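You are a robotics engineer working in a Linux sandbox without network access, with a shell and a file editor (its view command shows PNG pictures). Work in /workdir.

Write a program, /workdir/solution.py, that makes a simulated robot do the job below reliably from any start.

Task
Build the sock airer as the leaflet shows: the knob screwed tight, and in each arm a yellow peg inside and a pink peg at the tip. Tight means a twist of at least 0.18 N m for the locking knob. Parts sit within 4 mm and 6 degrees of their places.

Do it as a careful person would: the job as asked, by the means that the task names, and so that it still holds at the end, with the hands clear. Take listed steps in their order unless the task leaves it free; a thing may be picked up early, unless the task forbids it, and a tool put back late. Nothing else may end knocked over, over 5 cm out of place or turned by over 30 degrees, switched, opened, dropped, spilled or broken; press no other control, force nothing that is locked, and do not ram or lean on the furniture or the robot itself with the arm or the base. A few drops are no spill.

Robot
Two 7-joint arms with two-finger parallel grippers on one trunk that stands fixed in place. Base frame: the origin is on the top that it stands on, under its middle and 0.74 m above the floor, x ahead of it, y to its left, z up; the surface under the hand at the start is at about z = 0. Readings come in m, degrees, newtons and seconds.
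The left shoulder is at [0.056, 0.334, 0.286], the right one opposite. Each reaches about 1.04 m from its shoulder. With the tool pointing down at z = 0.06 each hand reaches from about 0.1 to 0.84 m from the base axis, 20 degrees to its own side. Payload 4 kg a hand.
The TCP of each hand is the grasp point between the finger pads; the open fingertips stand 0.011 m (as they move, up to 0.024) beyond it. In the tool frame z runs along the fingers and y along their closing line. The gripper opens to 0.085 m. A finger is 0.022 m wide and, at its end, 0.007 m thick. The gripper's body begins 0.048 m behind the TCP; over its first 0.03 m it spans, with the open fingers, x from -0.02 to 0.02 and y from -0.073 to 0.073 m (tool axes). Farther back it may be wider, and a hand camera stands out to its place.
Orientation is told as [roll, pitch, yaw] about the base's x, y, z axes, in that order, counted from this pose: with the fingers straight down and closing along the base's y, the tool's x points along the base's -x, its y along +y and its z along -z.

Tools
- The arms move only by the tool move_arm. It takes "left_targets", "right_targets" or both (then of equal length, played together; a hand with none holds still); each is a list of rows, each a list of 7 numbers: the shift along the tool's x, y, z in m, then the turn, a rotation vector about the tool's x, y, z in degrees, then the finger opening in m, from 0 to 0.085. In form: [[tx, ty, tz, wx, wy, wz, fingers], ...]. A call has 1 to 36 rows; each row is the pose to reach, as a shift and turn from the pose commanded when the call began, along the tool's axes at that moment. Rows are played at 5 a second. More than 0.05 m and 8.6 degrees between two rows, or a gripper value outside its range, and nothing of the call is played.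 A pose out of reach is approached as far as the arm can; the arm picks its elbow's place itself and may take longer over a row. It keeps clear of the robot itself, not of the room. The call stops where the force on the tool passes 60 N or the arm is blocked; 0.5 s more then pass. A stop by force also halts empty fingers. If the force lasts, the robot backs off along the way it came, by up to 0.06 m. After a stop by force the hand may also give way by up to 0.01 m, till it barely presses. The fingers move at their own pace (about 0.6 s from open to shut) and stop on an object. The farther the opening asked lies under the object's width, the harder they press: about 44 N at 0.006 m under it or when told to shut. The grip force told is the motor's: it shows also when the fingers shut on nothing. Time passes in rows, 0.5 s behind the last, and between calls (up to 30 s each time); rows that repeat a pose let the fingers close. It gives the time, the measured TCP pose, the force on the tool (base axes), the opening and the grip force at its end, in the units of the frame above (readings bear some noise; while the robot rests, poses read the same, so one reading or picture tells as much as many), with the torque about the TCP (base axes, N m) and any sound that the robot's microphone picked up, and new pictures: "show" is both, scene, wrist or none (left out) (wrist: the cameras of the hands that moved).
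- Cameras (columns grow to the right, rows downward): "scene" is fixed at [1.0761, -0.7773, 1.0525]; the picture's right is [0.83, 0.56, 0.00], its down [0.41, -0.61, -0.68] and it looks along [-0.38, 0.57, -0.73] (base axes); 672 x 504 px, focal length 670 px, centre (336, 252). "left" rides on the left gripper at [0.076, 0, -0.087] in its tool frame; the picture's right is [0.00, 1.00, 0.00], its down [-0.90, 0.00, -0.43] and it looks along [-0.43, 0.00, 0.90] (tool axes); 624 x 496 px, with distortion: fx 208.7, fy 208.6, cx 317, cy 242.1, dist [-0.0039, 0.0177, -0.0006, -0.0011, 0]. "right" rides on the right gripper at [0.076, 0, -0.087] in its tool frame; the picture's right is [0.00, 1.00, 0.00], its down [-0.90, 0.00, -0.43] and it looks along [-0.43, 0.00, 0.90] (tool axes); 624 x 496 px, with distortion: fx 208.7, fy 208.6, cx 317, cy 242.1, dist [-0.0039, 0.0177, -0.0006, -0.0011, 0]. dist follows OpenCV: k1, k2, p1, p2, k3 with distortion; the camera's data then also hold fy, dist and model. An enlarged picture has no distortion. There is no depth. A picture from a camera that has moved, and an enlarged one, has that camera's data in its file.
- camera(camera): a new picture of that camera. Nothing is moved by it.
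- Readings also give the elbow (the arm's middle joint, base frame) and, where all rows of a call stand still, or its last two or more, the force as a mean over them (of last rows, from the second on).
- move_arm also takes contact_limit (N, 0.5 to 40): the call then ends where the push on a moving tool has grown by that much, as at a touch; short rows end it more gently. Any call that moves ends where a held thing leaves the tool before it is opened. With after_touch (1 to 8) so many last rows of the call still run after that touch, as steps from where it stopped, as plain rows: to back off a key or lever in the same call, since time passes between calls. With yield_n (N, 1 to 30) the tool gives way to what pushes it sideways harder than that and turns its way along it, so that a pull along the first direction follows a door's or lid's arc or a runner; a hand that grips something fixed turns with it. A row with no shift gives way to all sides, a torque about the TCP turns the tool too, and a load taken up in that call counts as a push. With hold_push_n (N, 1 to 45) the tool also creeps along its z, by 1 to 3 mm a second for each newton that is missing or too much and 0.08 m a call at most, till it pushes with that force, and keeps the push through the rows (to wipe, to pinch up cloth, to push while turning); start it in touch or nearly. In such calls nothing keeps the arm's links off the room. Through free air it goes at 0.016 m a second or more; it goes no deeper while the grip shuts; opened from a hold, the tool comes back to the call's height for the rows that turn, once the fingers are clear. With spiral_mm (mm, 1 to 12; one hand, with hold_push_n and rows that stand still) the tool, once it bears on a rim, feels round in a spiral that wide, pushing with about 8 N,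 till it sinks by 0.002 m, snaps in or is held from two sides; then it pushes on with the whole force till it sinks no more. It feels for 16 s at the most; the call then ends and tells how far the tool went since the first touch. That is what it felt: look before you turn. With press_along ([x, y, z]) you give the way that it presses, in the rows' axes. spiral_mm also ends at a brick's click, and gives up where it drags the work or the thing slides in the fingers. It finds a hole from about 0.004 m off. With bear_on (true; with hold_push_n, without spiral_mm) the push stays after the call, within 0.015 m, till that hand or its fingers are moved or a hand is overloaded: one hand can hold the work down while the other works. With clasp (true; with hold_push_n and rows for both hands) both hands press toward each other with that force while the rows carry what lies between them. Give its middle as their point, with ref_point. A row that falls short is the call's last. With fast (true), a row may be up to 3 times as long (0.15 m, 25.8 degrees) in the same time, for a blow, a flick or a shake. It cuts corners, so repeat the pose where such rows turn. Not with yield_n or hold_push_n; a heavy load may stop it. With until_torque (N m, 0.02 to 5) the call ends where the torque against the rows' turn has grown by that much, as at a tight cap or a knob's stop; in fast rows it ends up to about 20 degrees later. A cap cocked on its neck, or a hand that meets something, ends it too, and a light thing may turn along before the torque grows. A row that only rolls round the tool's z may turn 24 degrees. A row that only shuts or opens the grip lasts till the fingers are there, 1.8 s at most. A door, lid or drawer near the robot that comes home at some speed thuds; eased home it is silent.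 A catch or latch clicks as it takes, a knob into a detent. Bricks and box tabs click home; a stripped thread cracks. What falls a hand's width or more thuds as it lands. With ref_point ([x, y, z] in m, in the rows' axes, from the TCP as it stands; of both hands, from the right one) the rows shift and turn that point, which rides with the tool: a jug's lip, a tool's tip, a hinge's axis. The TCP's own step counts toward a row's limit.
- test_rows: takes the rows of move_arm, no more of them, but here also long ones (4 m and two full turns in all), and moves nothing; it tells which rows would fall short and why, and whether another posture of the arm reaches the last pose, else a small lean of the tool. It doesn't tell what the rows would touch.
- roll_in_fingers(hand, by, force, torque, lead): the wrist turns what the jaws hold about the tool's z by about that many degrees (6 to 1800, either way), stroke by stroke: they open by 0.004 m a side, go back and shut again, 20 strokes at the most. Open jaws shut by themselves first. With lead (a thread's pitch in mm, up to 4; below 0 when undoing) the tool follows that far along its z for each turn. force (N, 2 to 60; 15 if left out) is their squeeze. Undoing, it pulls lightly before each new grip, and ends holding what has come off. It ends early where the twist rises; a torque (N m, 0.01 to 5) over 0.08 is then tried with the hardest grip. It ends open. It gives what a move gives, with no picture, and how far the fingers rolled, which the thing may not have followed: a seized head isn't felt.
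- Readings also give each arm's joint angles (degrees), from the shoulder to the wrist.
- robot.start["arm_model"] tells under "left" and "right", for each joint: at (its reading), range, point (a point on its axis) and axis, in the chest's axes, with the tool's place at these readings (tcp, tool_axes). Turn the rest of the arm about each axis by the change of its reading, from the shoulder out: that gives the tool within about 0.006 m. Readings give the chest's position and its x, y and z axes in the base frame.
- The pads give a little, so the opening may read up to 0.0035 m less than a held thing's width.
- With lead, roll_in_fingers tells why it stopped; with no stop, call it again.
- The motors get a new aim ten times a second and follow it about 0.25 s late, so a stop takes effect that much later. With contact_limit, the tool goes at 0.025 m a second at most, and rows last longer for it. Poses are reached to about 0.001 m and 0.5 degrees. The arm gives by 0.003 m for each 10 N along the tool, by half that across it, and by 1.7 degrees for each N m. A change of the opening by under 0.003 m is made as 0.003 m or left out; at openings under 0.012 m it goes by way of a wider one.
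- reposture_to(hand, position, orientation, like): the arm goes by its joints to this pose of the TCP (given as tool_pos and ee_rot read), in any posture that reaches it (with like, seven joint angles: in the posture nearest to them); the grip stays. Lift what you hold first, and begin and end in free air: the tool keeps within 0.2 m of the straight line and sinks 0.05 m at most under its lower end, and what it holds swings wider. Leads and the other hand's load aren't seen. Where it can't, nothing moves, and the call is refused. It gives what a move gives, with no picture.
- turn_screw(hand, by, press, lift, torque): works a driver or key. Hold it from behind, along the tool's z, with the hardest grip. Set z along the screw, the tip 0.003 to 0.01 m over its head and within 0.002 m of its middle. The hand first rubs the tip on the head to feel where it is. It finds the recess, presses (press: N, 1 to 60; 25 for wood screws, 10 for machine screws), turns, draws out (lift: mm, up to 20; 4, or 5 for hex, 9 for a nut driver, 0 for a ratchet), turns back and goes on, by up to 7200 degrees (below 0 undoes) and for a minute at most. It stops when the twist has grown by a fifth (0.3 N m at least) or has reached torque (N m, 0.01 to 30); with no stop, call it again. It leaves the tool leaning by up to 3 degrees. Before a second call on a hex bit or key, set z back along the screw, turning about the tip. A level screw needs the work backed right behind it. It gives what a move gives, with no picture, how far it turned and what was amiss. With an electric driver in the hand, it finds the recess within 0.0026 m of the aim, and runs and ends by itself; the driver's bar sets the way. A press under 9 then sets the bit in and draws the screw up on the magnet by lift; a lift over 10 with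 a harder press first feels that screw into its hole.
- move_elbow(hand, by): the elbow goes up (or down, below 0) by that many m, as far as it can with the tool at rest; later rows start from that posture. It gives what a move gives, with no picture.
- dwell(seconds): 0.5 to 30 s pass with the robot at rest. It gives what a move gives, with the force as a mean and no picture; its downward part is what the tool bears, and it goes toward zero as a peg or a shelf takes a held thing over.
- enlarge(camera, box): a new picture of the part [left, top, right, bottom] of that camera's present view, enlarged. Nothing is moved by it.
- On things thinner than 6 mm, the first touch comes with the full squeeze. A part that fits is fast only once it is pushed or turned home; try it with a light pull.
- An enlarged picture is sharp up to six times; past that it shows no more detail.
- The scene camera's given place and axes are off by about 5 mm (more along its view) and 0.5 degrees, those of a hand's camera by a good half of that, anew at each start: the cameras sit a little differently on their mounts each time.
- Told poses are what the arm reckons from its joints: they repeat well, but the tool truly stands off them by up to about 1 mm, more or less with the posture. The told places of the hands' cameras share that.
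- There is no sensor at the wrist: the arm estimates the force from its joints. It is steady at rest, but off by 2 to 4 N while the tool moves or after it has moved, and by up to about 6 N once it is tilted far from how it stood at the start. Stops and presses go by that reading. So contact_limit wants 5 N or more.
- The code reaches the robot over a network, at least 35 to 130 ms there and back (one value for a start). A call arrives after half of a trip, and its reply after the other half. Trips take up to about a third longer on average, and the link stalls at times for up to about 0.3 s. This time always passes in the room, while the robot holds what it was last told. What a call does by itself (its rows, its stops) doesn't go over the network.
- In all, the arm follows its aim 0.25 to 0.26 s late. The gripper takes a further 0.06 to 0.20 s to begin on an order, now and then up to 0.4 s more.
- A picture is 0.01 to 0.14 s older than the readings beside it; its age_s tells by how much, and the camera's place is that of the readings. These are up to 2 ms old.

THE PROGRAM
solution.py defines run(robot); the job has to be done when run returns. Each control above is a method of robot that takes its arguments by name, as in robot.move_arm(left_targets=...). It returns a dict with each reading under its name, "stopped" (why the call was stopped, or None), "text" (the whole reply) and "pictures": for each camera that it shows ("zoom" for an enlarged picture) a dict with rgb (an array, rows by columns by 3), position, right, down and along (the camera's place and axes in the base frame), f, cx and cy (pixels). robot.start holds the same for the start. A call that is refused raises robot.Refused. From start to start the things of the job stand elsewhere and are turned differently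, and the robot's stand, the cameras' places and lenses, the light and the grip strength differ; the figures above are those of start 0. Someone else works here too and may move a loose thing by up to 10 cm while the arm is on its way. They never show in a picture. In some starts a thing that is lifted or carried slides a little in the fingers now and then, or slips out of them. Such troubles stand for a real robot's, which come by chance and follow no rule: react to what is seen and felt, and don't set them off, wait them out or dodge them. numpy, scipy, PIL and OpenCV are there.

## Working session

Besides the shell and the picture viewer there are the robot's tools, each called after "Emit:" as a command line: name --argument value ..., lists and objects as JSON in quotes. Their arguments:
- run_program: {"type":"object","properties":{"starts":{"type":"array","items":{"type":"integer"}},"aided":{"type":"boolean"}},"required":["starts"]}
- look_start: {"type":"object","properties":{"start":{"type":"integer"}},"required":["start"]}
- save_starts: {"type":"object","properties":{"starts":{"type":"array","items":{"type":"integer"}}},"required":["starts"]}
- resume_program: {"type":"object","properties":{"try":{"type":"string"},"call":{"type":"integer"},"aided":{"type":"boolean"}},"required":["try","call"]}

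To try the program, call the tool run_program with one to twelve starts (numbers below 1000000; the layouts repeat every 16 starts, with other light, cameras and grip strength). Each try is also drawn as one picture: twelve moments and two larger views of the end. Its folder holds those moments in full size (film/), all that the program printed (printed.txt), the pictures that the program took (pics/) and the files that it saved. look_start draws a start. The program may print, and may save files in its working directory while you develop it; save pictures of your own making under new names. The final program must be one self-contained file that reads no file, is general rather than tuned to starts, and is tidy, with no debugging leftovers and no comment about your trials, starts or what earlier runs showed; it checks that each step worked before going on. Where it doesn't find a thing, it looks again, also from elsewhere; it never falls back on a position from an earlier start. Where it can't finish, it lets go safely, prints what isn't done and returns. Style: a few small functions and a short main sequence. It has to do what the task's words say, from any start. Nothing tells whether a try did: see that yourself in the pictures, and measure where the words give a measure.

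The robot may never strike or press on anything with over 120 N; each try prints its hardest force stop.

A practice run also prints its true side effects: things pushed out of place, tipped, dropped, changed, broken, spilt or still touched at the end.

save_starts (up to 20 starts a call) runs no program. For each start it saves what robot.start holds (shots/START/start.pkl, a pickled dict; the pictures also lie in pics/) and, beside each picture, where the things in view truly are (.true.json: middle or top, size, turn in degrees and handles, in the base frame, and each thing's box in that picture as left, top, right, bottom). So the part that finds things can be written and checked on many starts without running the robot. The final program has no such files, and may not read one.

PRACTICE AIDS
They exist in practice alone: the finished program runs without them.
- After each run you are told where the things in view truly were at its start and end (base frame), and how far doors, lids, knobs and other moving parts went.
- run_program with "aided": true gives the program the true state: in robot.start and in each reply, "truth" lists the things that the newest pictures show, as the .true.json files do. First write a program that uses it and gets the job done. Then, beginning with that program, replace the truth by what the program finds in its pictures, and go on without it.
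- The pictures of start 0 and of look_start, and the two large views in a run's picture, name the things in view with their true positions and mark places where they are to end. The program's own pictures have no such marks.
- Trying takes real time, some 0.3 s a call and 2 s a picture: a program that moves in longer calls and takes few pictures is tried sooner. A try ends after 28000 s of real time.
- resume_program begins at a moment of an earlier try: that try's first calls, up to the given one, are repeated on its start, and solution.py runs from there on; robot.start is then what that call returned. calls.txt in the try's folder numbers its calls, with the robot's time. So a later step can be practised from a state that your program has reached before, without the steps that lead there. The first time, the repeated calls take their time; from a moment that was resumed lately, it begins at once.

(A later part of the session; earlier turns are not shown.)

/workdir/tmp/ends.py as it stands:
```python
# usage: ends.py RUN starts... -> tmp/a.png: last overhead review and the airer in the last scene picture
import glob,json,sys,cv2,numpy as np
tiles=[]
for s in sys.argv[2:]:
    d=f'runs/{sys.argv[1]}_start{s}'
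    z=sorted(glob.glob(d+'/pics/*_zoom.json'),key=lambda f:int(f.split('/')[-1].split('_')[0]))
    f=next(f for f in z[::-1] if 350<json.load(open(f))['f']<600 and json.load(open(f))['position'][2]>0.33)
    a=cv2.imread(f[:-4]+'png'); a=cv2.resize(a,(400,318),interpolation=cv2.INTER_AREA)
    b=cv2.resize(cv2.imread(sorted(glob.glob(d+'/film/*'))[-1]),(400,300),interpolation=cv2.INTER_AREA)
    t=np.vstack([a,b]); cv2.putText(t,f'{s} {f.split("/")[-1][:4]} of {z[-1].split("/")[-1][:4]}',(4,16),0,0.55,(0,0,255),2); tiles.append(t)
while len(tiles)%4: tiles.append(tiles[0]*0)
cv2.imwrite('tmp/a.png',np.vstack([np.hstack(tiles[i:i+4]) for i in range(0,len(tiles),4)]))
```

View /workdir/tmp/a.png

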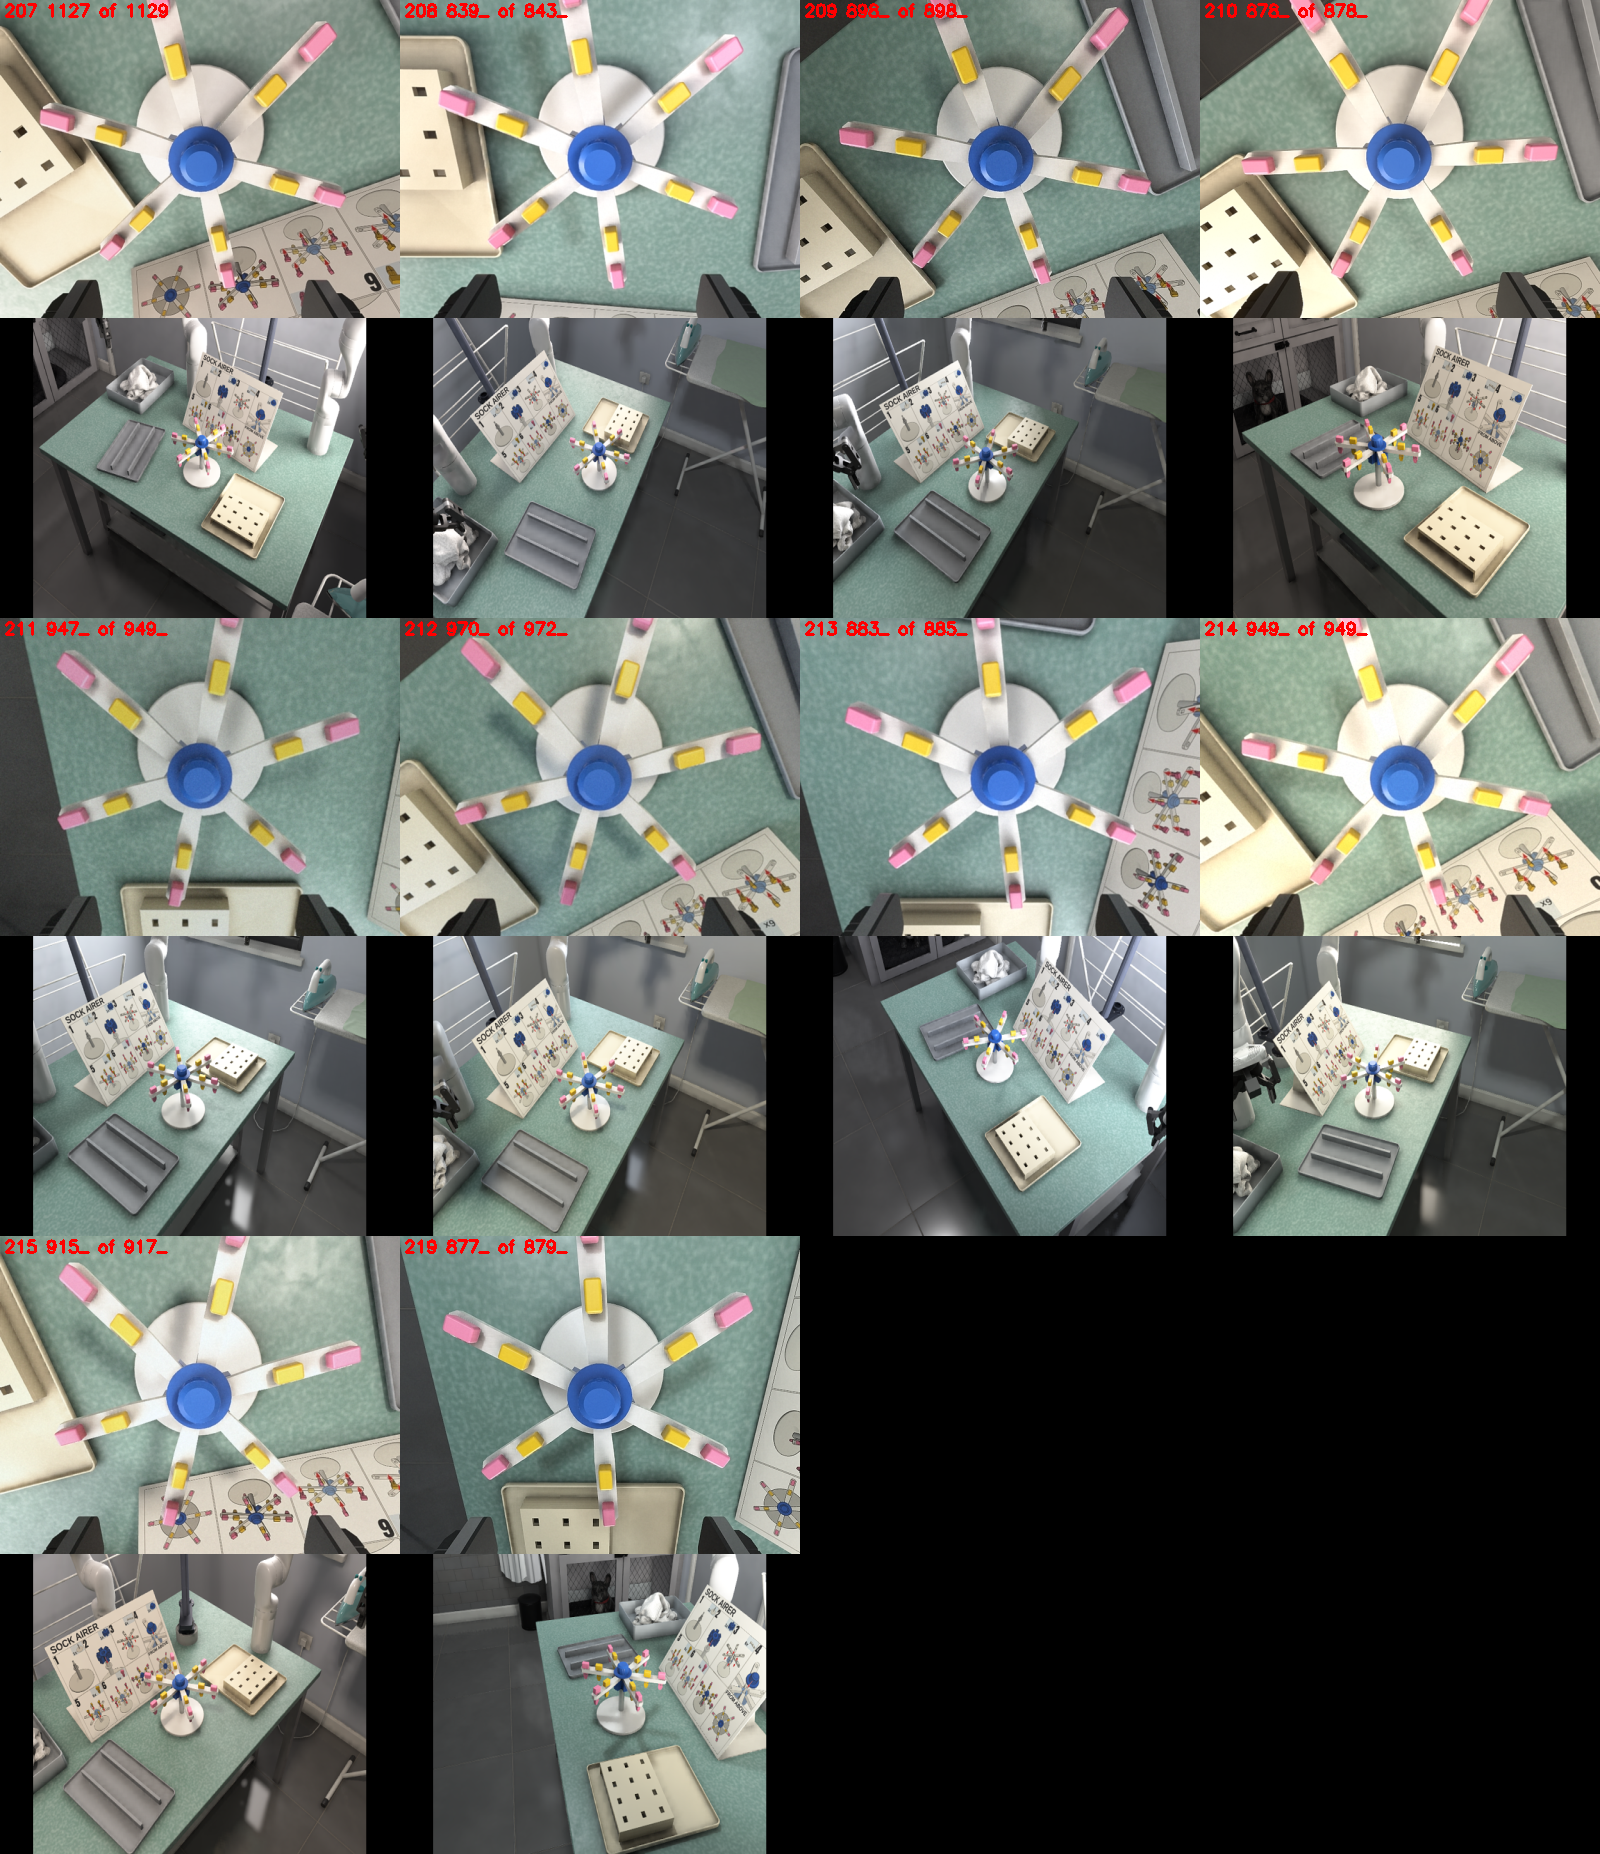

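Emit:
run_program --starts '[218,220,221,222,223,224,225,226,227,228,232]'

```text
start 218: the program ran to its end; ended at 1190 s after 803 calls; force stops 0; side effects: none; picture: runs/058_start218/film.png
truly, at the start (base frame, m): airer stand middle [0.506, -0.084, 0.077], turned 21.0 degrees; airer hub middle [0.445, 0.195, 0.017], turned 90.0 degrees; airer arm middle [0.639, -0.352, 0.023], turned 99.0 degrees; yellow sock peg middle [0.615, 0.179, 0.029], turned 90.0 degrees; pink sock peg middle [0.615, 0.223, 0.029], turned 90.0 degrees; airer arm middle [0.594, -0.359, 0.023], turned 99.0 degrees; yellow sock peg middle [0.615, 0.267, 0.029], turned 90.0 degrees; pink sock peg middle [0.615, 0.311, 0.029], turned 90.0 degrees; airer arm middle [0.52, -0.299, 0.02], turned -171.0 degrees; yellow sock peg middle [0.57, 0.223, 0.029], turned 90.0 degrees; pink sock peg middle [0.567, 0.089, 0.024], turned 124.0 degrees; airer arm middle [0.503, -0.374, 0.023], turned 99.0 degrees; yellow sock peg middle [0.57, 0.311, 0.029], turned 90.0 degrees; pink sock peg middle [0.57, 0.267, 0.029], turned 90.0 degrees; airer arm middle [0.458, -0.381, 0.023], turned 99.0 degrees; yellow sock peg middle [0.525, 0.179, 0.029], turned 90.0 degrees
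truly, at the end (base frame, m): airer stand middle [0.506, -0.084, 0.077], turned 21.0 degrees; airer hub middle [0.506, -0.084, 0.118], turned 20.0 degrees; airer arm middle [0.575, -0.059, 0.125], turned 20.0 degrees; yellow sock peg middle [0.451, -0.037, 0.132], turned -41.0 degrees; pink sock peg middle [0.398, -0.124, 0.132], turned 22.0 degrees; airer arm middle [0.45, -0.036, 0.125], turned 139.0 degrees; yellow sock peg middle [0.518, -0.012, 0.132], turned 81.0 degrees; pink sock peg middle [0.486, -0.198, 0.132], turned -100.0 degrees; airer arm middle [0.437, -0.109, 0.125], turned -160.0 degrees; yellow sock peg middle [0.575, -0.059, 0.132], turned 20.0 degrees; pink sock peg middle [0.594, -0.157, 0.132], turned -40.0 degrees; airer arm middle [0.562, -0.131, 0.125], turned -40.0 degrees; yellow sock peg middle [0.494, -0.156, 0.132], turned 80.0 degrees; pink sock peg middle [0.524, 0.03, 0.132], turned -99.0 degrees; airer arm middle [0.518, -0.011, 0.125], turned 81.0 degrees; yellow sock peg middle [0.562, -0.131, 0.132], turned -40.0 degrees
The airer is built.

start 220: the program ran to its end; ended at 1225 s after 844 calls; force stops 0; side effects: none; picture: runs/058_start220/film.png
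truly, at the start (base frame, m): airer stand middle [0.505, -0.126, 0.077], turned 137.0 degrees; airer hub middle [0.452, 0.119, 0.017], turned -126.0 degrees; airer arm middle [0.636, -0.363, 0.023], turned 99.0 degrees; yellow sock peg middle [0.615, 0.129, 0.029], turned 90.0 degrees; pink sock peg middle [0.615, 0.173, 0.029], turned 90.0 degrees; airer arm middle [0.591, -0.371, 0.023], turned 99.0 degrees; yellow sock peg middle [0.615, 0.217, 0.029], turned 90.0 degrees; pink sock peg middle [0.608, 0.371, 0.024], turned -70.0 degrees; airer arm middle [0.545, -0.378, 0.023], turned 99.0 degrees; yellow sock peg middle [0.57, 0.173, 0.029], turned 90.0 degrees; pink sock peg middle [0.57, 0.129, 0.029], turned 90.0 degrees; airer arm middle [0.502, -0.254, 0.01], turned 4.0 degrees; yellow sock peg middle [0.556, 0.369, 0.024], turned -77.0 degrees; pink sock peg middle [0.57, 0.217, 0.029], turned 90.0 degrees; airer arm middle [0.455, -0.392, 0.023], turned 99.0 degrees; yellow sock peg middle [0.523, 0.095, 0.028], turned 121.0 degrees
truly, at the end (base frame, m): airer stand middle [0.505, -0.126, 0.077], turned 137.0 degrees; airer hub middle [0.505, -0.126, 0.118], turned 77.0 degrees; airer arm middle [0.559, -0.176, 0.125], turned -43.0 degrees; yellow sock peg middle [0.435, -0.148, 0.132], turned 18.0 degrees; pink sock peg middle [0.396, -0.161, 0.132], turned -162.0 degrees; airer arm middle [0.451, -0.076, 0.125], turned 137.0 degrees; yellow sock peg middle [0.522, -0.055, 0.133], turned 78.0 degrees; pink sock peg middle [0.615, -0.092, 0.132], turned -163.0 degrees; airer arm middle [0.489, -0.198, 0.125], turned -103.0 degrees; yellow sock peg middle [0.575, -0.105, 0.132], turned -161.0 degrees; pink sock peg middle [0.59, -0.205, 0.132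], turned -43.0 degrees; airer arm middle [0.435, -0.148, 0.125], turned -162.0 degrees; yellow sock peg middle [0.489, -0.198, 0.132], turned 77.0 degrees; pink sock peg middle [0.479, -0.239, 0.132], turned 76.0 degrees; airer arm middle [0.576, -0.104, 0.125], turned 17.0 degrees; yellow sock peg middle [0.559, -0.176, 0.132], turned 138.0 degrees
The airer is built.

start 221: the program ran to its end; ended at 1294 s after 897 calls; force stops 0; side effects: none; picture: runs/058_start221/film.png
truly, at the start (base frame, m): airer stand middle [0.409, -0.019, 0.077], turned 15.0 degrees; airer hub middle [0.147, 0.392, 0.013], turned 161.0 degrees; airer arm middle [0.741, -0.129, 0.022], turned -58.0 degrees; yellow sock peg middle [0.344, 0.243, 0.029], turned 135.0 degrees; pink sock peg middle [0.312, 0.274, 0.029], turned 135.0 degrees; airer arm middle [0.661, -0.014, 0.01], turned 30.0 degrees; yellow sock peg middle [0.281, 0.306, 0.029], turned 135.0 degrees; pink sock peg middle [0.25, 0.337, 0.029], turned 135.0 degrees; airer arm middle [0.662, -0.168, 0.023], turned 130.0 degrees; yellow sock peg middle [0.281, 0.243, 0.029], turned 135.0 degrees; pink sock peg middle [0.378, 0.156, 0.024], turned -167.0 degrees; airer arm middle [0.627, -0.198, 0.023], turned 130.0 degrees; yellow sock peg middle [0.218, 0.305, 0.029], turned 135.0 degrees; pink sock peg middle [0.25, 0.274, 0.029], turned 135.0 degrees; airer arm middle [0.592, -0.228, 0.023], turned 130.0 degrees; yellow sock peg middle [0.305, 0.093, 0.024], turned -172.0 degrees
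truly, at the end (base frame, m): airer stand middle [0.409, -0.019, 0.077], turned 15.0 degrees; airer hub middle [0.408, -0.019, 0.118], turned -166.0 degrees; airer arm middle [0.387, -0.09, 0.125], turned -107.0 degrees; yellow sock peg middle [0.387, -0.089, 0.132], turned -106.0 degrees; pink sock peg middle [0.375, -0.129, 0.132], turned -106.0 degrees; airer arm middle [0.337, -0.037, 0.125], turned -166.0 degrees; yellow sock peg middle [0.428, 0.052, 0.132], turned 75.0 degrees; pink sock peg middle [0.328, 0.063, 0.132], turned 134.0 degrees; airer arm middle [0.428, 0.052, 0.125], turned 75.0 degrees; yellow sock peg middle [0.48, -0.001, 0.132], turned 14.0 degrees; pink sock peg middle [0.52, 0.009, 0.132], turned -165.0 degrees; airer arm middle [0.48, -0.001, 0.126], turned 14.0 degrees; yellow sock peg middle [0.357, 0.033, 0.132], turned 135.0 degrees; pink sock peg middle [0.439, 0.092, 0.132], turned 75.0 degrees; airer arm middle [0.357, 0.033, 0.125], turned 134.0 degrees; yellow sock peg middle [0.337, -0.037, 0.132], turned -167.0 degrees
Looking again: the part slipped out of the fingers.
Looking again: the part slipped out of the fingers.
The airer is built.

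start 222: the program ran to its end; ended at 1218 s after 846 calls; force stops 0; side effects: none; picture: runs/058_start222/film.png
truly, at the start (base frame, m): airer stand middle [0.478, 0.037, 0.077], turned 107.0 degrees; airer hub middle [0.156, 0.4, 0.013], turned -153.0 degrees; airer arm middle [0.751, -0.133, 0.023], turned 133.0 degrees; yellow sock peg middle [0.373, 0.187, 0.024], turned 80.0 degrees; pink sock peg middle [0.313, 0.274, 0.029], turned 135.0 degrees; airer arm middle [0.718, -0.164, 0.023], turned 133.0 degrees; yellow sock peg middle [0.281, 0.305, 0.029], turned 135.0 degrees; pink sock peg middle [0.25, 0.337, 0.029], turned 135.0 degrees; airer arm middle [0.684, -0.195, 0.023], turned 133.0 degrees; yellow sock peg middle [0.281, 0.243, 0.029], turned 135.0 degrees; pink sock peg middle [0.334, 0.15, 0.024], turned 119.0 degrees; airer arm middle [0.65, -0.226, 0.023], turned 133.0 degrees; yellow sock peg middle [0.218, 0.305, 0.029], turned 135.0 degrees; pink sock peg middle [0.25, 0.274, 0.029], turned 135.0 degrees; airer arm middle [0.617, -0.258, 0.023], turned 133.0 degrees; yellow sock peg middle [0.27, 0.143, 0.028], turned 101.0 degrees
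truly, at the end (base frame, m): airer stand middle [0.478, 0.037, 0.077], turned 106.0 degrees; airer hub middle [0.479, 0.037, 0.118], turned -134.0 degrees; airer arm middle [0.428, -0.016, 0.125], turned -134.0 degrees; yellow sock peg middle [0.5, -0.032, 0.132], turned 106.0 degrees; pink sock peg middle [0.448, 0.148, 0.132], turned 106.0 degrees; airer arm middle [0.407, 0.055, 0.125], turned 166.0 degrees; yellow sock peg middle [0.428, -0.015, 0.132], turned 46.0 degrees; pink sock peg middle [0.559, 0.121, 0.132], turned 46.0 degrees; airer arm middle [0.55, 0.02, 0.125], turned -13.0 degrees; yellow sock peg middle [0.55, 0.02, 0.133], turned 166.0 degrees; pink sock peg middle [0.591, 0.01, 0.132], turned 167.0 degrees; airer arm middle [0.459, 0.108, 0.125], turned 105.0 degrees; yellow sock peg middle [0.459, 0.108, 0.132], turned 107.0 degrees; pink sock peg middle [0.399, -0.046, 0.132], turned 46.0 degrees; airer arm middle [0.53, 0.09, 0.125], turned 46.0 degrees; yellow sock peg middle [0.53, 0.09, 0.132], turned 46.0 degrees
Looking again: the fingers did not get the part.
The airer is built.

start 223: the program ran to its end; ended at 1339 s after 947 calls; force stops 0; side effects: none; picture: runs/058_start223/film.png
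truly, at the start (base frame, m): airer stand middle [0.457, -0.045, 0.077], turned -16.0 degrees; airer hub middle [0.449, 0.121, 0.017], turned 111.0 degrees; airer arm middle [0.635, -0.354, 0.023], turned 103.0 degrees; yellow sock peg middle [0.615, 0.129, 0.029], turned 90.0 degrees; pink sock peg middle [0.615, 0.173, 0.029], turned 90.0 degrees; airer arm middle [0.601, -0.387, 0.023], turned -80.0 degrees; yellow sock peg middle [0.615, 0.217, 0.029], turned 90.0 degrees; pink sock peg middle [0.607, 0.355, 0.024], turned -39.0 degrees; airer arm middle [0.545, -0.374, 0.023], turned 103.0 degrees; yellow sock peg middle [0.57, 0.173, 0.029], turned 90.0 degrees; pink sock peg middle [0.57, 0.129, 0.029], turned 90.0 degrees; airer arm middle [0.501, -0.384, 0.023], turned 103.0 degrees; yellow sock peg middle [0.548, 0.322, 0.024], turned 24.0 degrees; pink sock peg middle [0.57, 0.217, 0.029], turned 90.0 degrees; airer arm middle [0.456, -0.394, 0.023], turned 103.0 degrees; yellow sock peg middle [0.525, 0.129, 0.029], turned 90.0 degrees
truly, at the end (base frame, m): airer stand middle [0.457, -0.045, 0.077], turned -16.0 degrees; airer hub middle [0.457, -0.046, 0.118], turned 44.0 degrees; airer arm middle [0.387, -0.026, 0.125], turned 164.0 degrees; yellow sock peg middle [0.387, -0.026, 0.132], turned 165.0 degrees; pink sock peg middle [0.375, -0.126, 0.132], turned -137.0 degrees; airer arm middle [0.405, -0.097, 0.125], turned -136.0 degrees; yellow sock peg middle [0.439, 0.025, 0.132], turned -74.0 degrees; pink sock peg middle [0.54, 0.035, 0.132], turned 46.0 degrees; airer arm middle [0.476, -0.116, 0.125], turned -76.0 degrees; yellow sock peg middle [0.405, -0.097, 0.132], turned -138.0 degrees; pink sock peg middle [0.429, 0.066, 0.133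], turned 104.0 degrees; airer arm middle [0.528, -0.065, 0.125], turned -16.0 degrees; yellow sock peg middle [0.527, -0.065, 0.132], turned -15.0 degrees; pink sock peg middle [0.347, -0.014, 0.132], turned 164.0 degrees; airer arm middle [0.51, 0.006, 0.125], turned 44.0 degrees; yellow sock peg middle [0.509, 0.005, 0.132], turned 45.0 degrees
The airer is built.

start 224: the program ran to its end; ended at 1196 s after 789 calls; force stops 0; side effects: none; picture: runs/058_start224/film.png
truly, at the start (base frame, m): airer stand middle [0.565, -0.019, 0.077], turned -172.0 degrees; airer hub middle [0.445, 0.195, 0.017], turned 90.0 degrees; airer arm middle [0.622, -0.415, 0.017], turned 169.0 degrees; yellow sock peg middle [0.613, 0.097, 0.024], turned 153.0 degrees; pink sock peg middle [0.615, 0.223, 0.029], turned 90.0 degrees; airer arm middle [0.591, -0.337, 0.023], turned 96.0 degrees; yellow sock peg middle [0.615, 0.267, 0.029], turned 90.0 degrees; pink sock peg middle [0.615, 0.311, 0.029], turned 90.0 degrees; airer arm middle [0.545, -0.345, 0.023], turned 96.0 degrees; yellow sock peg middle [0.57, 0.223, 0.029], turned 90.0 degrees; pink sock peg middle [0.541, 0.118, 0.024], turned -131.0 degrees; airer arm middle [0.5, -0.371, 0.023], turned 87.0 degrees; yellow sock peg middle [0.57, 0.311, 0.029], turned 90.0 degrees; pink sock peg middle [0.57, 0.267, 0.029], turned 90.0 degrees; airer arm middle [0.454, -0.354, 0.023], turned 96.0 degrees; yellow sock peg middle [0.525, 0.179, 0.029], turned 90.0 degrees
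truly, at the end (base frame, m): airer stand middle [0.565, -0.019, 0.077], turned -172.0 degrees; airer hub middle [0.566, -0.019, 0.118], turned 9.0 degrees; airer arm middle [0.493, -0.03, 0.125], turned -171.0 degrees; yellow sock peg middle [0.611, -0.077, 0.132], turned -51.0 degrees; pink sock peg middle [0.452, -0.037, 0.133], turned -170.0 degrees; airer arm middle [0.638, -0.008, 0.125], turned 9.0 degrees; yellow sock peg middle [0.493, -0.03, 0.132], turned -171.0 degrees; pink sock peg middle [0.493, 0.071, 0.132], turned -50.0 degrees; airer arm middle [0.52, 0.038, 0.125], turned 129.0 degrees; yellow sock peg middle [0.638, -0.008, 0.132], turned 12.0 degrees; pink sock peg middle [0.679, -0.001, 0.132], turned -170.0 degrees; airer arm middle [0.539, -0.088, 0.125], turned -110.0 degrees; yellow sock peg middle [0.52, 0.038, 0.133], turned -52.0 degrees; pink sock peg middle [0.608, 0.088, 0.132], turned -112.0 degrees; airer arm middle [0.592, 0.049, 0.125], turned 68.0 degrees; yellow sock peg middle [0.592, 0.049, 0.132], turned -111.0 degrees
The airer is built.

start 225: the program ran to its end; ended at 1433 s after 951 calls; force stops 0; side effects: none; picture: runs/058_start225/film.png
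truly, at the start (base frame, m): airer stand middle [0.499, -0.079, 0.077], turned 110.0 degrees; airer hub middle [0.404, 0.17, 0.017], turned 92.0 degrees; airer arm middle [0.591, -0.427, 0.008], turned -99.0 degrees; yellow sock peg middle [0.557, 0.097, 0.024], turned -137.0 degrees; pink sock peg middle [0.565, 0.223, 0.029], turned 90.0 degrees; airer arm middle [0.541, -0.33, 0.023], turned 90.0 degrees; yellow sock peg middle [0.565, 0.267, 0.029], turned 90.0 degrees; pink sock peg middle [0.565, 0.311, 0.029], turned 90.0 degrees; airer arm middle [0.495, -0.33, 0.023], turned 90.0 degrees; yellow sock peg middle [0.52, 0.223, 0.029], turned 90.0 degrees; pink sock peg middle [0.417, 0.099, 0.024], turned -114.0 degrees; airer arm middle [0.449, -0.33, 0.023], turned 90.0 degrees; yellow sock peg middle [0.52, 0.311, 0.029], turned 90.0 degrees; pink sock peg middle [0.52, 0.267, 0.029], turned 90.0 degrees; airer arm middle [0.403, -0.33, 0.023], turned 90.0 degrees; yellow sock peg middle [0.502, 0.124, 0.019], turned -74.0 degrees
truly, at the end (base frame, m): airer stand middle [0.5, -0.079, 0.077], turned 110.0 degrees; airer hub middle [0.5, -0.079, 0.118], turned 52.0 degrees; airer arm middle [0.427, -0.068, 0.125], turned 171.0 degrees; yellow sock peg middle [0.528, -0.147, 0.132], turned 112.0 degrees; pink sock peg middle [0.386, -0.062, 0.133], turned 172.0 degrees; airer arm middle [0.573, -0.09, 0.125], turned -8.0 degrees; yellow sock peg middle [0.472, -0.012, 0.133], turned 112.0 degrees; pink sock peg middle [0.614, -0.095, 0.132], turned 173.0 degrees; airer arm middle [0.454, -0.137, 0.125], turned -128.0 degrees; yellow sock peg middle [0.546, -0.022, 0.132], turned -128.0 degrees; pink sock peg middle [0.545, -0.185, 0.132], turned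 -66.0 degrees; airer arm middle [0.472, -0.011, 0.125], turned 112.0 degrees; yellow sock peg middle [0.428, -0.068, 0.132], turned 172.0 degrees; pink sock peg middle [0.429, -0.17, 0.132], turned 52.0 degrees; airer arm middle [0.528, -0.147, 0.125], turned -66.0 degrees; yellow sock peg middle [0.572, -0.09, 0.132], turned -7.0 degrees
Looking again: the part slipped out of the fingers.
Looking again: the fingers did not get the part.
The airer is built.

start 226: the program ran to its end; ended at 1181 s after 783 calls; force stops 0; side effects: none; picture: runs/058_start226/film.png
truly, at the start (base frame, m): airer stand middle [0.582, -0.104, 0.077], turned -117.0 degrees; airer hub middle [0.445, 0.145, 0.017], turned 90.0 degrees; airer arm middle [0.656, -0.304, 0.02], turned -107.0 degrees; yellow sock peg middle [0.615, 0.129, 0.029], turned 90.0 degrees; pink sock peg middle [0.615, 0.173, 0.029], turned 90.0 degrees; airer arm middle [0.615, -0.44, 0.02], turned 82.0 degrees; yellow sock peg middle [0.615, 0.217, 0.029], turned 90.0 degrees; pink sock peg middle [0.575, 0.373, 0.024], turned 160.0 degrees; airer arm middle [0.553, -0.385, 0.023], turned 90.0 degrees; yellow sock peg middle [0.57, 0.173, 0.029], turned 90.0 degrees; pink sock peg middle [0.57, 0.129, 0.029], turned 90.0 degrees; airer arm middle [0.507, -0.385, 0.023], turned 90.0 degrees; yellow sock peg middle [0.57, 0.261, 0.029], turned 90.0 degrees; pink sock peg middle [0.57, 0.217, 0.029], turned 90.0 degrees; airer arm middle [0.461, -0.385, 0.023], turned 90.0 degrees; yellow sock peg middle [0.525, 0.129, 0.029], turned 90.0 degrees
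truly, at the end (base frame, m): airer stand middle [0.582, -0.103, 0.077], turned -117.0 degrees; airer hub middle [0.582, -0.103, 0.118], turned -180.0 degrees; airer arm middle [0.655, -0.104, 0.125], turned 0.0 degrees; yellow sock peg middle [0.619, -0.04, 0.132], turned -119.0 degrees; pink sock peg middle [0.526, -0.204, 0.132], turned 62.0 degrees; airer arm middle [0.508, -0.104, 0.126], turned -179.0 degrees; yellow sock peg middle [0.546, -0.168, 0.132], turned 59.0 degrees; pink sock peg middle [0.64, -0.004, 0.132], turned -120.0 degrees; airer arm middle [0.546, -0.168, 0.125], turned -118.0 degrees; yellow sock peg middle [0.619, -0.167, 0.132], turned 121.0 degrees; pink sock peg middle [0.64, -0.203, 0.132], turned -59.0 degrees; airer arm middle [0.546, -0.039, 0.125], turned 119.0 degrees; yellow sock peg middle [0.546, -0.04, 0.132], turned -60.0 degrees; pink sock peg middle [0.697, -0.104, 0.132], turned 179.0 degrees; airer arm middle [0.619, -0.04, 0.125], turned 60.0 degrees; yellow sock peg middle [0.655, -0.104, 0.132], turned -180.0 degrees
The airer is built.

start 227: the program ran to its end; ended at 1060 s after 759 calls; force stops 0; side effects: none; picture: runs/058_start227/film.png
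truly, at the start (base frame, m): airer stand middle [0.544, -0.061, 0.077], turned -42.0 degrees; airer hub middle [0.445, 0.195, 0.017], turned 90.0 degrees; airer arm middle [0.636, -0.381, 0.015], turned -92.0 degrees; yellow sock peg middle [0.615, 0.179, 0.029], turned 90.0 degrees; pink sock peg middle [0.615, 0.223, 0.029], turned 90.0 degrees; airer arm middle [0.583, -0.32, 0.023], turned 92.0 degrees; yellow sock peg middle [0.615, 0.267, 0.029], turned 90.0 degrees; pink sock peg middle [0.615, 0.311, 0.029], turned 90.0 degrees; airer arm middle [0.537, -0.322, 0.023], turned 92.0 degrees; yellow sock peg middle [0.57, 0.223, 0.029], turned 90.0 degrees; pink sock peg middle [0.578, 0.1, 0.024], turned -88.0 degrees; airer arm middle [0.491, -0.324, 0.023], turned 92.0 degrees; yellow sock peg middle [0.57, 0.311, 0.029], turned 90.0 degrees; pink sock peg middle [0.57, 0.267, 0.029], turned 90.0 degrees; airer arm middle [0.445, -0.326, 0.023], turned 92.0 degrees; yellow sock peg middle [0.53, 0.095, 0.024], turned -159.0 degrees
truly, at the end (base frame, m): airer stand middle [0.544, -0.061, 0.077], turned -42.0 degrees; airer hub middle [0.544, -0.061, 0.118], turned 18.0 degrees; airer arm middle [0.474, -0.084, 0.125], turned -162.0 degrees; yellow sock peg middle [0.614, -0.04, 0.132], turned 18.0 degrees; pink sock peg middle [0.654, -0.027, 0.132], turned 18.0 degrees; airer arm middle [0.489, -0.012, 0.125], turned 138.0 degrees; yellow sock peg middle [0.474, -0.084, 0.133], turned 17.0 degrees; pink sock peg middle [0.521, -0.175, 0.132], turned -102.0 degrees; airer arm middle [0.529, -0.134, 0.125], turned -102.0 degrees; yellow sock peg middle [0.529, -0.133, 0.132], turned -102.0 degrees; pink sock peg middle [0.629, -0.138, 0.132],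 turned 138.0 degrees; airer arm middle [0.559, 0.011, 0.125], turned 78.0 degrees; yellow sock peg middle [0.489, -0.012, 0.132], turned 138.0 degrees; pink sock peg middle [0.568, 0.051, 0.132], turned -101.0 degrees; airer arm middle [0.614, -0.039, 0.125], turned 17.0 degrees; yellow sock peg middle [0.598, -0.11, 0.132], turned -43.0 degrees
The airer is built.

start 228: the program ran to its end; ended at 1338 s after 937 calls; force stops 0; side effects: none; picture: runs/058_start228/film.png
truly, at the start (base frame, m): airer stand middle [0.5, -0.073, 0.077], turned -46.0 degrees; airer hub middle [0.395, 0.195, 0.017], turned 90.0 degrees; airer arm middle [0.588, -0.358, 0.023], turned 94.0 degrees; yellow sock peg middle [0.565, 0.179, 0.029], turned 90.0 degrees; pink sock peg middle [0.565, 0.223, 0.029], turned 90.0 degrees; airer arm middle [0.542, -0.362, 0.023], turned 94.0 degrees; yellow sock peg middle [0.565, 0.267, 0.029], turned 90.0 degrees; pink sock peg middle [0.429, 0.422, 0.024], turned -180.0 degrees; airer arm middle [0.496, -0.365, 0.023], turned 94.0 degrees; yellow sock peg middle [0.52, 0.223, 0.029], turned 90.0 degrees; pink sock peg middle [0.52, 0.179, 0.029], turned 90.0 degrees; airer arm middle [0.451, -0.368, 0.023], turned 94.0 degrees; yellow sock peg middle [0.495, 0.411, 0.024], turned -108.0 degrees; pink sock peg middle [0.52, 0.267, 0.029], turned 90.0 degrees; airer arm middle [0.405, -0.371, 0.023], turned 94.0 degrees; yellow sock peg middle [0.475, 0.179, 0.029], turned 90.0 degrees
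truly, at the end (base frame, m): airer stand middle [0.5, -0.073, 0.077], turned -46.0 degrees; airer hub middle [0.5, -0.073, 0.118], turned 75.0 degrees; airer arm middle [0.519, -0.003, 0.125], turned 75.0 degrees; yellow sock peg middle [0.43, -0.093, 0.133], turned 15.0 degrees; pink sock peg middle [0.471, -0.185, 0.133], turned -106.0 degrees; airer arm middle [0.553, -0.125, 0.125], turned -45.0 degrees; yellow sock peg middle [0.519, -0.003, 0.133], turned -104.0 degrees; pink sock peg middle [0.53, 0.037, 0.133], turned 77.0 degrees; airer arm middle [0.571, -0.054, 0.125], turned 15.0 degrees; yellow sock peg middle [0.449, -0.023, 0.132], turned 135.0 degrees; pink sock peg middle [0.418, 0.007, 0.133], turned -44.0 degrees; airer arm middle [0.482, -0.145, 0.125], turned -105.0 degrees; yellow sock peg middle [0.571, -0.054, 0.133], turned -165.0 degrees; pink sock peg middle [0.611, -0.043, 0.132], turned 16.0 degrees; airer arm middle [0.448, -0.022, 0.126], turned 136.0 degrees; yellow sock peg middle [0.482, -0.144, 0.132], turned 75.0 degrees
Looking again: the fingers did not get the part.
The airer is built.

start 232: the program ran to its end; ended at 1190 s after 811 calls; force stops 0; side effects: none; picture: runs/058_start232/film.png
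truly, at the start (base frame, m): airer stand middle [0.441, -0.004, 0.077], turned -121.0 degrees; airer hub middle [0.212, 0.134, 0.017], turned 135.0 degrees; airer arm middle [0.72, -0.163, 0.01], turned 45.0 degrees; yellow sock peg middle [0.374, 0.162, 0.024], turned 153.0 degrees; pink sock peg middle [0.312, 0.274, 0.029], turned 135.0 degrees; airer arm middle [0.622, -0.123, 0.01], turned -116.0 degrees; yellow sock peg middle [0.281, 0.306, 0.029], turned 135.0 degrees; pink sock peg middle [0.25, 0.337, 0.029], turned 135.0 degrees; airer arm middle [0.694, -0.231, 0.023], turned 136.0 degrees; yellow sock peg middle [0.281, 0.243, 0.029], turned 135.0 degrees; pink sock peg middle [0.338, 0.188, 0.028], turned -140.0 degrees; airer arm middle [0.643, -0.241, 0.023], turned 135.0 degrees; yellow sock peg middle [0.187, 0.32, 0.028], turned -79.0 degrees; pink sock peg middle [0.25, 0.274, 0.029], turned 135.0 degrees; airer arm middle [0.61, -0.273, 0.023], turned 135.0 degrees; yellow sock peg middle [0.303, 0.084, 0.024], turned 87.0 degrees
truly, at the end (base frame, m): airer stand middle [0.442, -0.004, 0.077], turned -121.0 degrees; airer hub middle [0.442, -0.004, 0.118], turned 59.0 degrees; airer arm middle [0.404, -0.067, 0.125], turned -121.0 degrees; yellow sock peg middle [0.478, -0.068, 0.132], turned -61.0 degrees; pink sock peg middle [0.382, -0.103, 0.132], turned -121.0 degrees; airer arm middle [0.368, -0.003, 0.125], turned 179.0 degrees; yellow sock peg middle [0.369, -0.003, 0.132], turned -180.0 degrees; pink sock peg middle [0.327, -0.002, 0.132], turned 178.0 degrees; airer arm middle [0.478, -0.069, 0.125], turned -61.0 degrees; yellow sock peg middle [0.48, 0.058, 0.132], turned 59.0 degrees; pink sock peg middle [0.502, 0.094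, 0.132], turned -121.0 degrees; airer arm middle [0.406, 0.06, 0.125], turned 119.0 degrees; yellow sock peg middle [0.406, 0.059, 0.132], turned -61.0 degrees; pink sock peg middle [0.557, -0.005, 0.132], turned 178.0 degrees; airer arm middle [0.48, 0.059, 0.125], turned 58.0 degrees; yellow sock peg middle [0.516, -0.005, 0.132], turned -1.0 degrees
Looking again: the fingers did not get the part.
The airer is built.
```

```bash
cd /workdir && python3 tmp/ends.py 058 218 220 221 222 223 224 225 226 227 228 232; cmp solution.py tmp/solution_058.py && echo same; ls runs/058_start221; for s in 218 220 221 222 223 224 225 226 227 228 232; do echo "== $s"; cat runs/058_start$s/printed.txt; grep -i "roll_in_fingers\|until_torque" runs/058_start$s/calls.txt | tail -n 2 | cut -c1-300; done
```

```text
same
calls.txt
film
film.png
pics
printed.txt
solution.py
== 218
The airer is built.
335 645.9 s roll_in_fingers
336 657.7 s roll_in_fingers
== 220
The airer is built.
332 611.3 s roll_in_fingers
333 623.1 s roll_in_fingers
== 221
Looking again: the part slipped out of the fingers.
Looking again: the part slipped out of the fingers.
The airer is built.
441 780.5 s roll_in_fingers
442 792.2 s roll_in_fingers
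== 222
Looking again: the fingers did not get the part.
The airer is built.
321 606.7 s roll_in_fingers
322 618.5 s roll_in_fingers
== 223
The airer is built.
356 702.8 s roll_in_fingers
357 714.6 s roll_in_fingers
== 224
The airer is built.
332 628.4 s roll_in_fingers
333 640.2 s roll_in_fingers
== 225
Looking again: the part slipped out of the fingers.
Looking again: the fingers did not get the part.
The airer is built.
489 895.8 s roll_in_fingers
490 907.7 s roll_in_fingers
== 226
The airer is built.
330 614.4 s roll_in_fingers
331 626.3 s roll_in_fingers
== 227
The airer is built.
311 570.1 s roll_in_fingers
312 582.1 s roll_in_fingers
== 228
Looking again: the fingers did not get the part.
The airer is built.
364 636.7 s roll_in_fingers
365 648.5 s roll_in_fingers
== 232
Looking again: the fingers did not get the part.
The airer is built.
364 693.7 s roll_in_fingers
365 705.5 s roll_in_fingers
```

View /workdir/tmp/a.png

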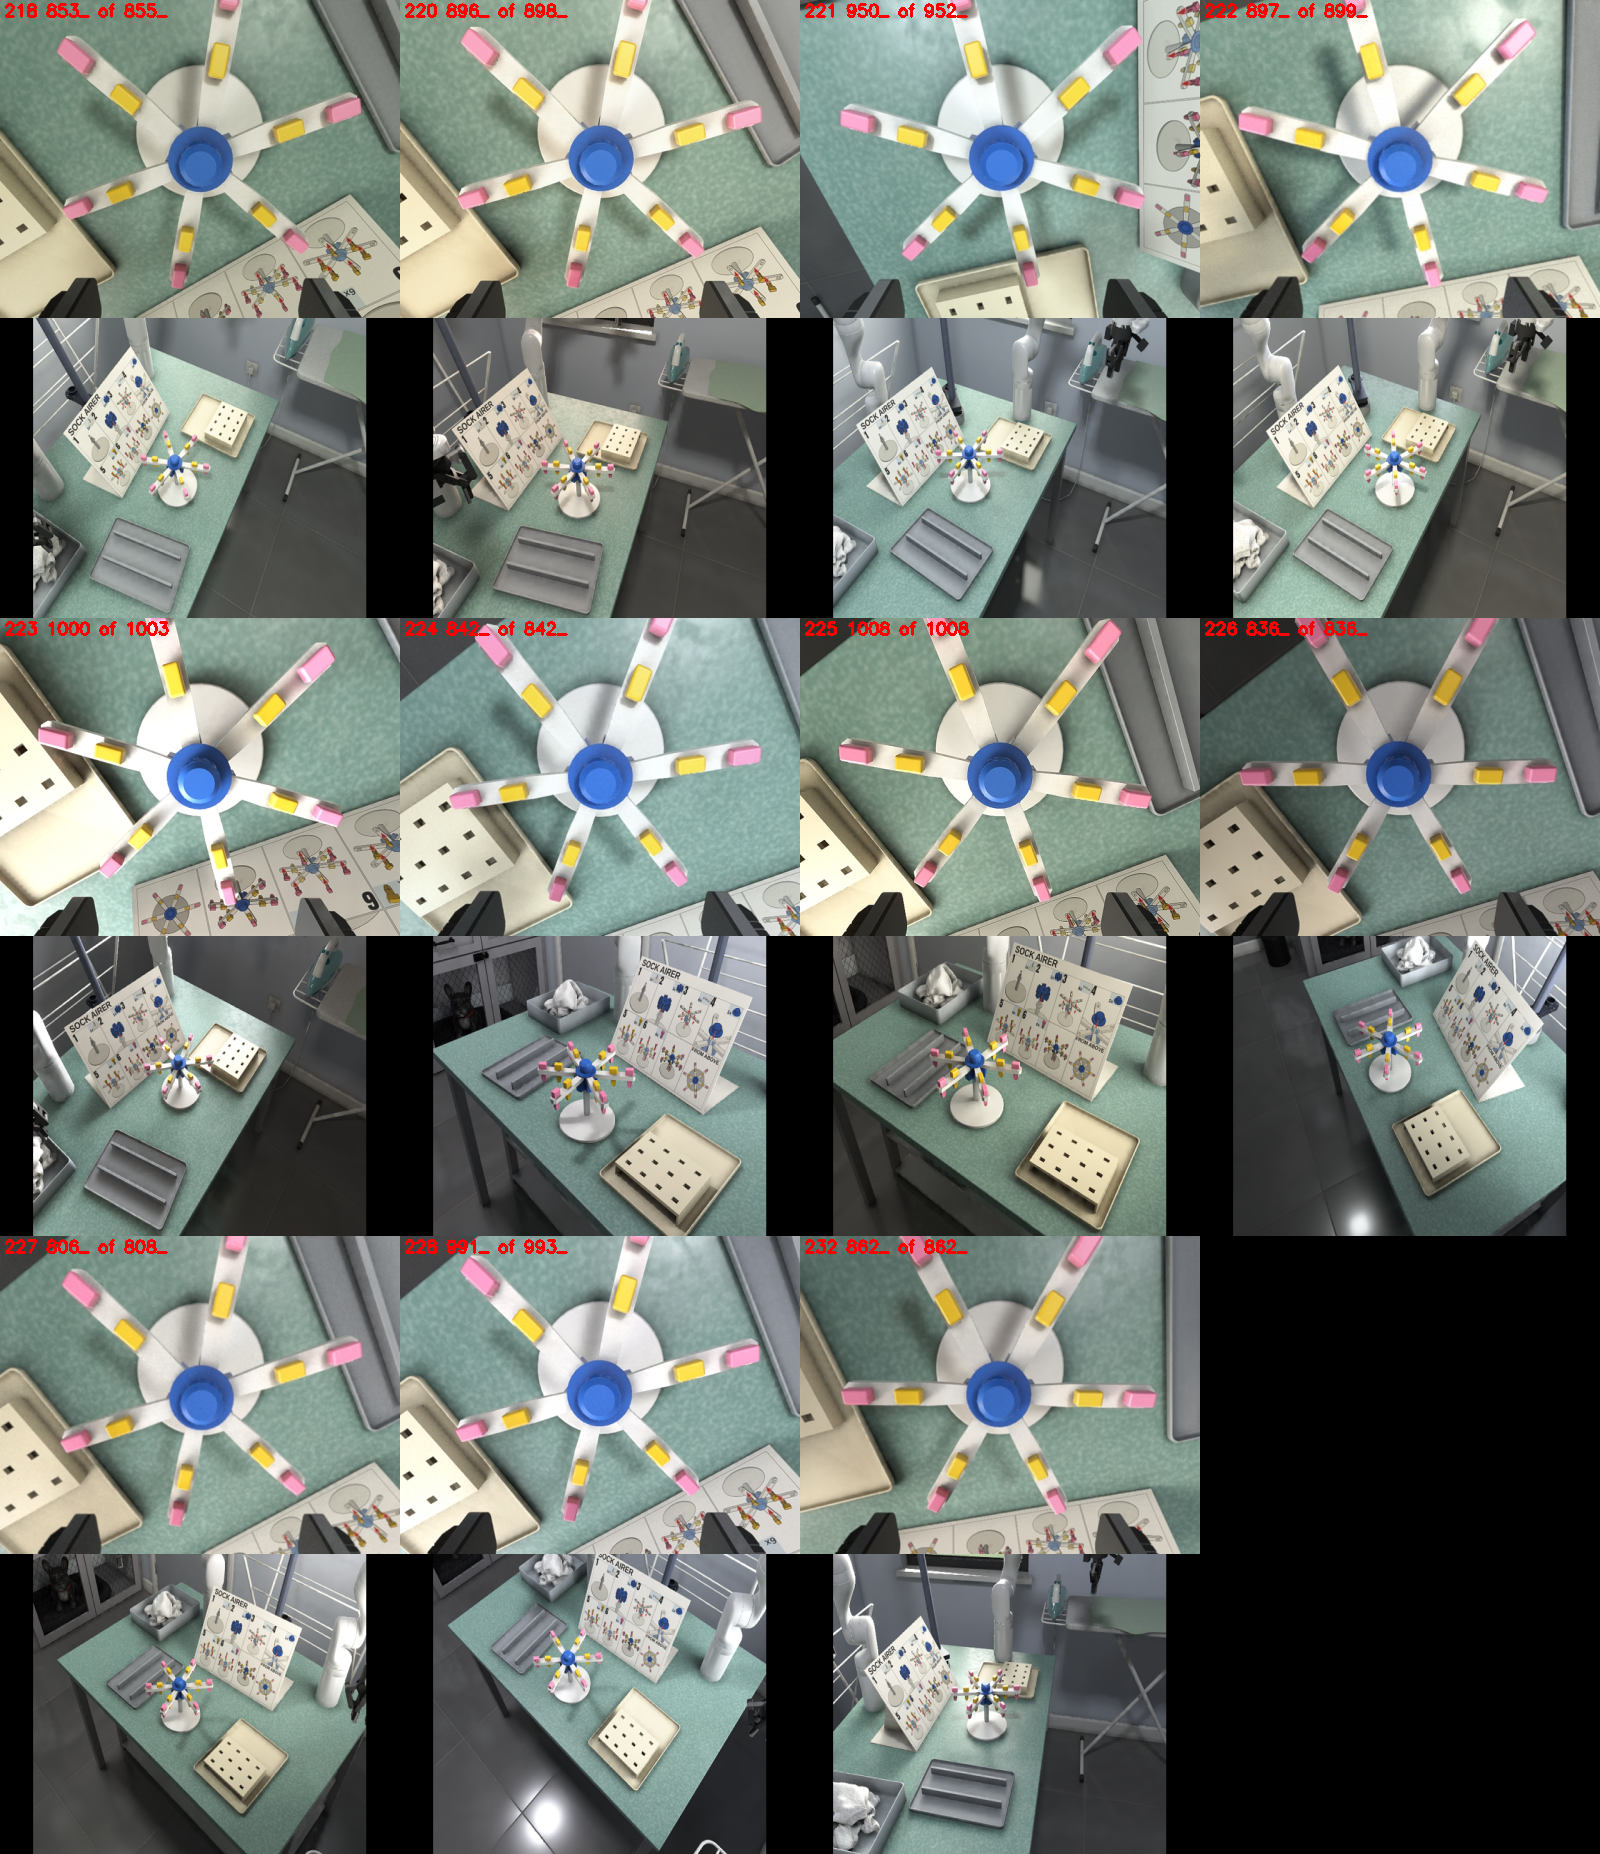

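```bash
cd /workdir && grep -n -i "TIGHT\|torque" solution.py | head -40; grep -n -i "open(\|pickle\|truth\|imwrite\|\.save(\|debug" solution.py | head; tail -n 70 solution.py
```

```text
1044:        self.home, self.tight, self.missed = False, kind is not KNOBS, False
1283:HOVER, TIGHTEST, ROOMY = 0.06, 0.7 * MM, 4 * MM
1317:    for spare in spares if shut > TIGHTEST else ():
1319:        if room > TIGHTEST and least(width + spare, [part], way[1:4]) > TIGHTEST:
1320:            options.append(Fingers(3 * ramp(-room, -ROOMY, -TIGHTEST) + ramp(-spare, -14, -5) ** 2 * 2, width + spare))
1360:        if (all(clearance(part.at(P @ hold), others, ROOMY) > TIGHTEST for P in drawing)
1361:                and all(clearance(Body(gripper(width), P), others, ROOMY) > TIGHTEST for P in rising + drawing)):
1400:            if (fingers and all(clearance(Body(gripper(width), shifted(T, Z * z)), others, ROOMY) > TIGHTEST for z in (0.015, 0.035))
1827:            seat.home, seat.missed = seat.tight and offset.above < seat.slack and offset.angle < 10, False
1860:KNOB_PITCH, KNOB_TORQUE = 1.25, 0.28
2006:    """Turns the knob down the stud, stroke by stroke; tells whether it got so tight that a further try does not turn it."""
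2009:        reply = hand.call("roll_in_fingers", hand=hand.side, by=1800, lead=KNOB_PITCH, torque=KNOB_TORQUE, force=15)
2011:        if "torque asked" in (reply["stopped"] or "") and reply.get("fingers rolled", 0) < 10:
2086:        seat.tight = square and screw(hand)
2104:        if clearance(Body(gripper(opening), T), others, ROOMY) > TIGHTEST and hand.reaches([back(T, HOVER), T], room.obstacles(hand, part)):
2128:        seat.tight = screw(hand)
2149:    seat.home = seat.tight = False
    else:
        survey(room, kind)
        if not room.lying(kind):
            raise Trouble(f"no {kind.name} is in sight")


def in_order(room, kinds):
    """Reviews the airer and straightens its hub and arms; tells whether all parts of these kinds were as they should be."""
    review(room)
    movable = room.seats_for(ARMS) if YELLOW_PEGS in kinds else room.seats_for(HUBS, ARMS)
    crooked = [seat for seat in movable if abs(seat.swing) > CROOKED[seat.kind] and seat.drives < 4]
    for seat in crooked[::-1]:
        if seat.kind is ARMS:
            let_go(take_arm(room, seat), AROUND_ARM)
        else:
            centre_hub(room, seat)
    return not crooked and not any(room.unfinished(kind) for kind in kinds)


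def take_stock(room):
    """After a mishap: notes what has left the fingers and draws the hands away from the work."""
    for hand in room.hands:
        if hand.held and hand.opening < 4:
            room.leads.append((hand.held.middle, hand.held.kind))
            hand.held = None
        elif hand.held:
            hand.held.mishaps += 1
        rows = straight(hand.T, shifted(hand.T, Z * 0.04), 0.01)
        if (hand.T[2, 3] < LOW and hand.passable(hand.T, hand.posture, rows, room.besides(hand.held))
                and not withdraw(hand, rows[-1][2, 3])):
            let_go(hand, hand.opening + 14)


def mount_all(room, kind, problems):
    """Fits all parts of a kind and reviews the airer; after a mishap it looks round anew. Tells whether it got done."""
    lost, kinds, mishaps = not room.fixtures, KINDS[:KINDS.index(kind) + 1], []
    for _ in range(18 + 7 * kind.count):
        try:
            if lost:
                get_bearings(room)
                lost = False
            if not room.seats_for(kind):
                room.add_seats(kind)
            due = [other for other in kinds if room.unfinished(other)]
            if due:
                next_step(room, due[0])
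            elif kind is HUBS or in_order(room, kinds):
                return True
        except problems as problem:
            print(f"Looking again: {problem}.")
            with contextlib.suppress(*problems):
                take_stock(room)
            lost = True
            mishaps.append(room.unfinished(kind))
            if mishaps.count(mishaps[-1]) > PATIENCE:
                break
    return False


def run(robot):
    room, problems = Room(robot), (Trouble, robot.Refused)
    all(mount_all(room, kind, problems) for kind in KINDS)
    for hand in room.hands:
        with contextlib.suppress(*problems):
            if hand.held:
                put_down(room, hand)
        with contextlib.suppress(*problems):
            hand.park(room.things)
    undone = [f"{kind.name} ({room.unfinished(kind)} of {kind.count})" for kind in KINDS if room.unfinished(kind)]
    print("Not done: " + ", ".join(undone) if undone else "The airer is built.")
```

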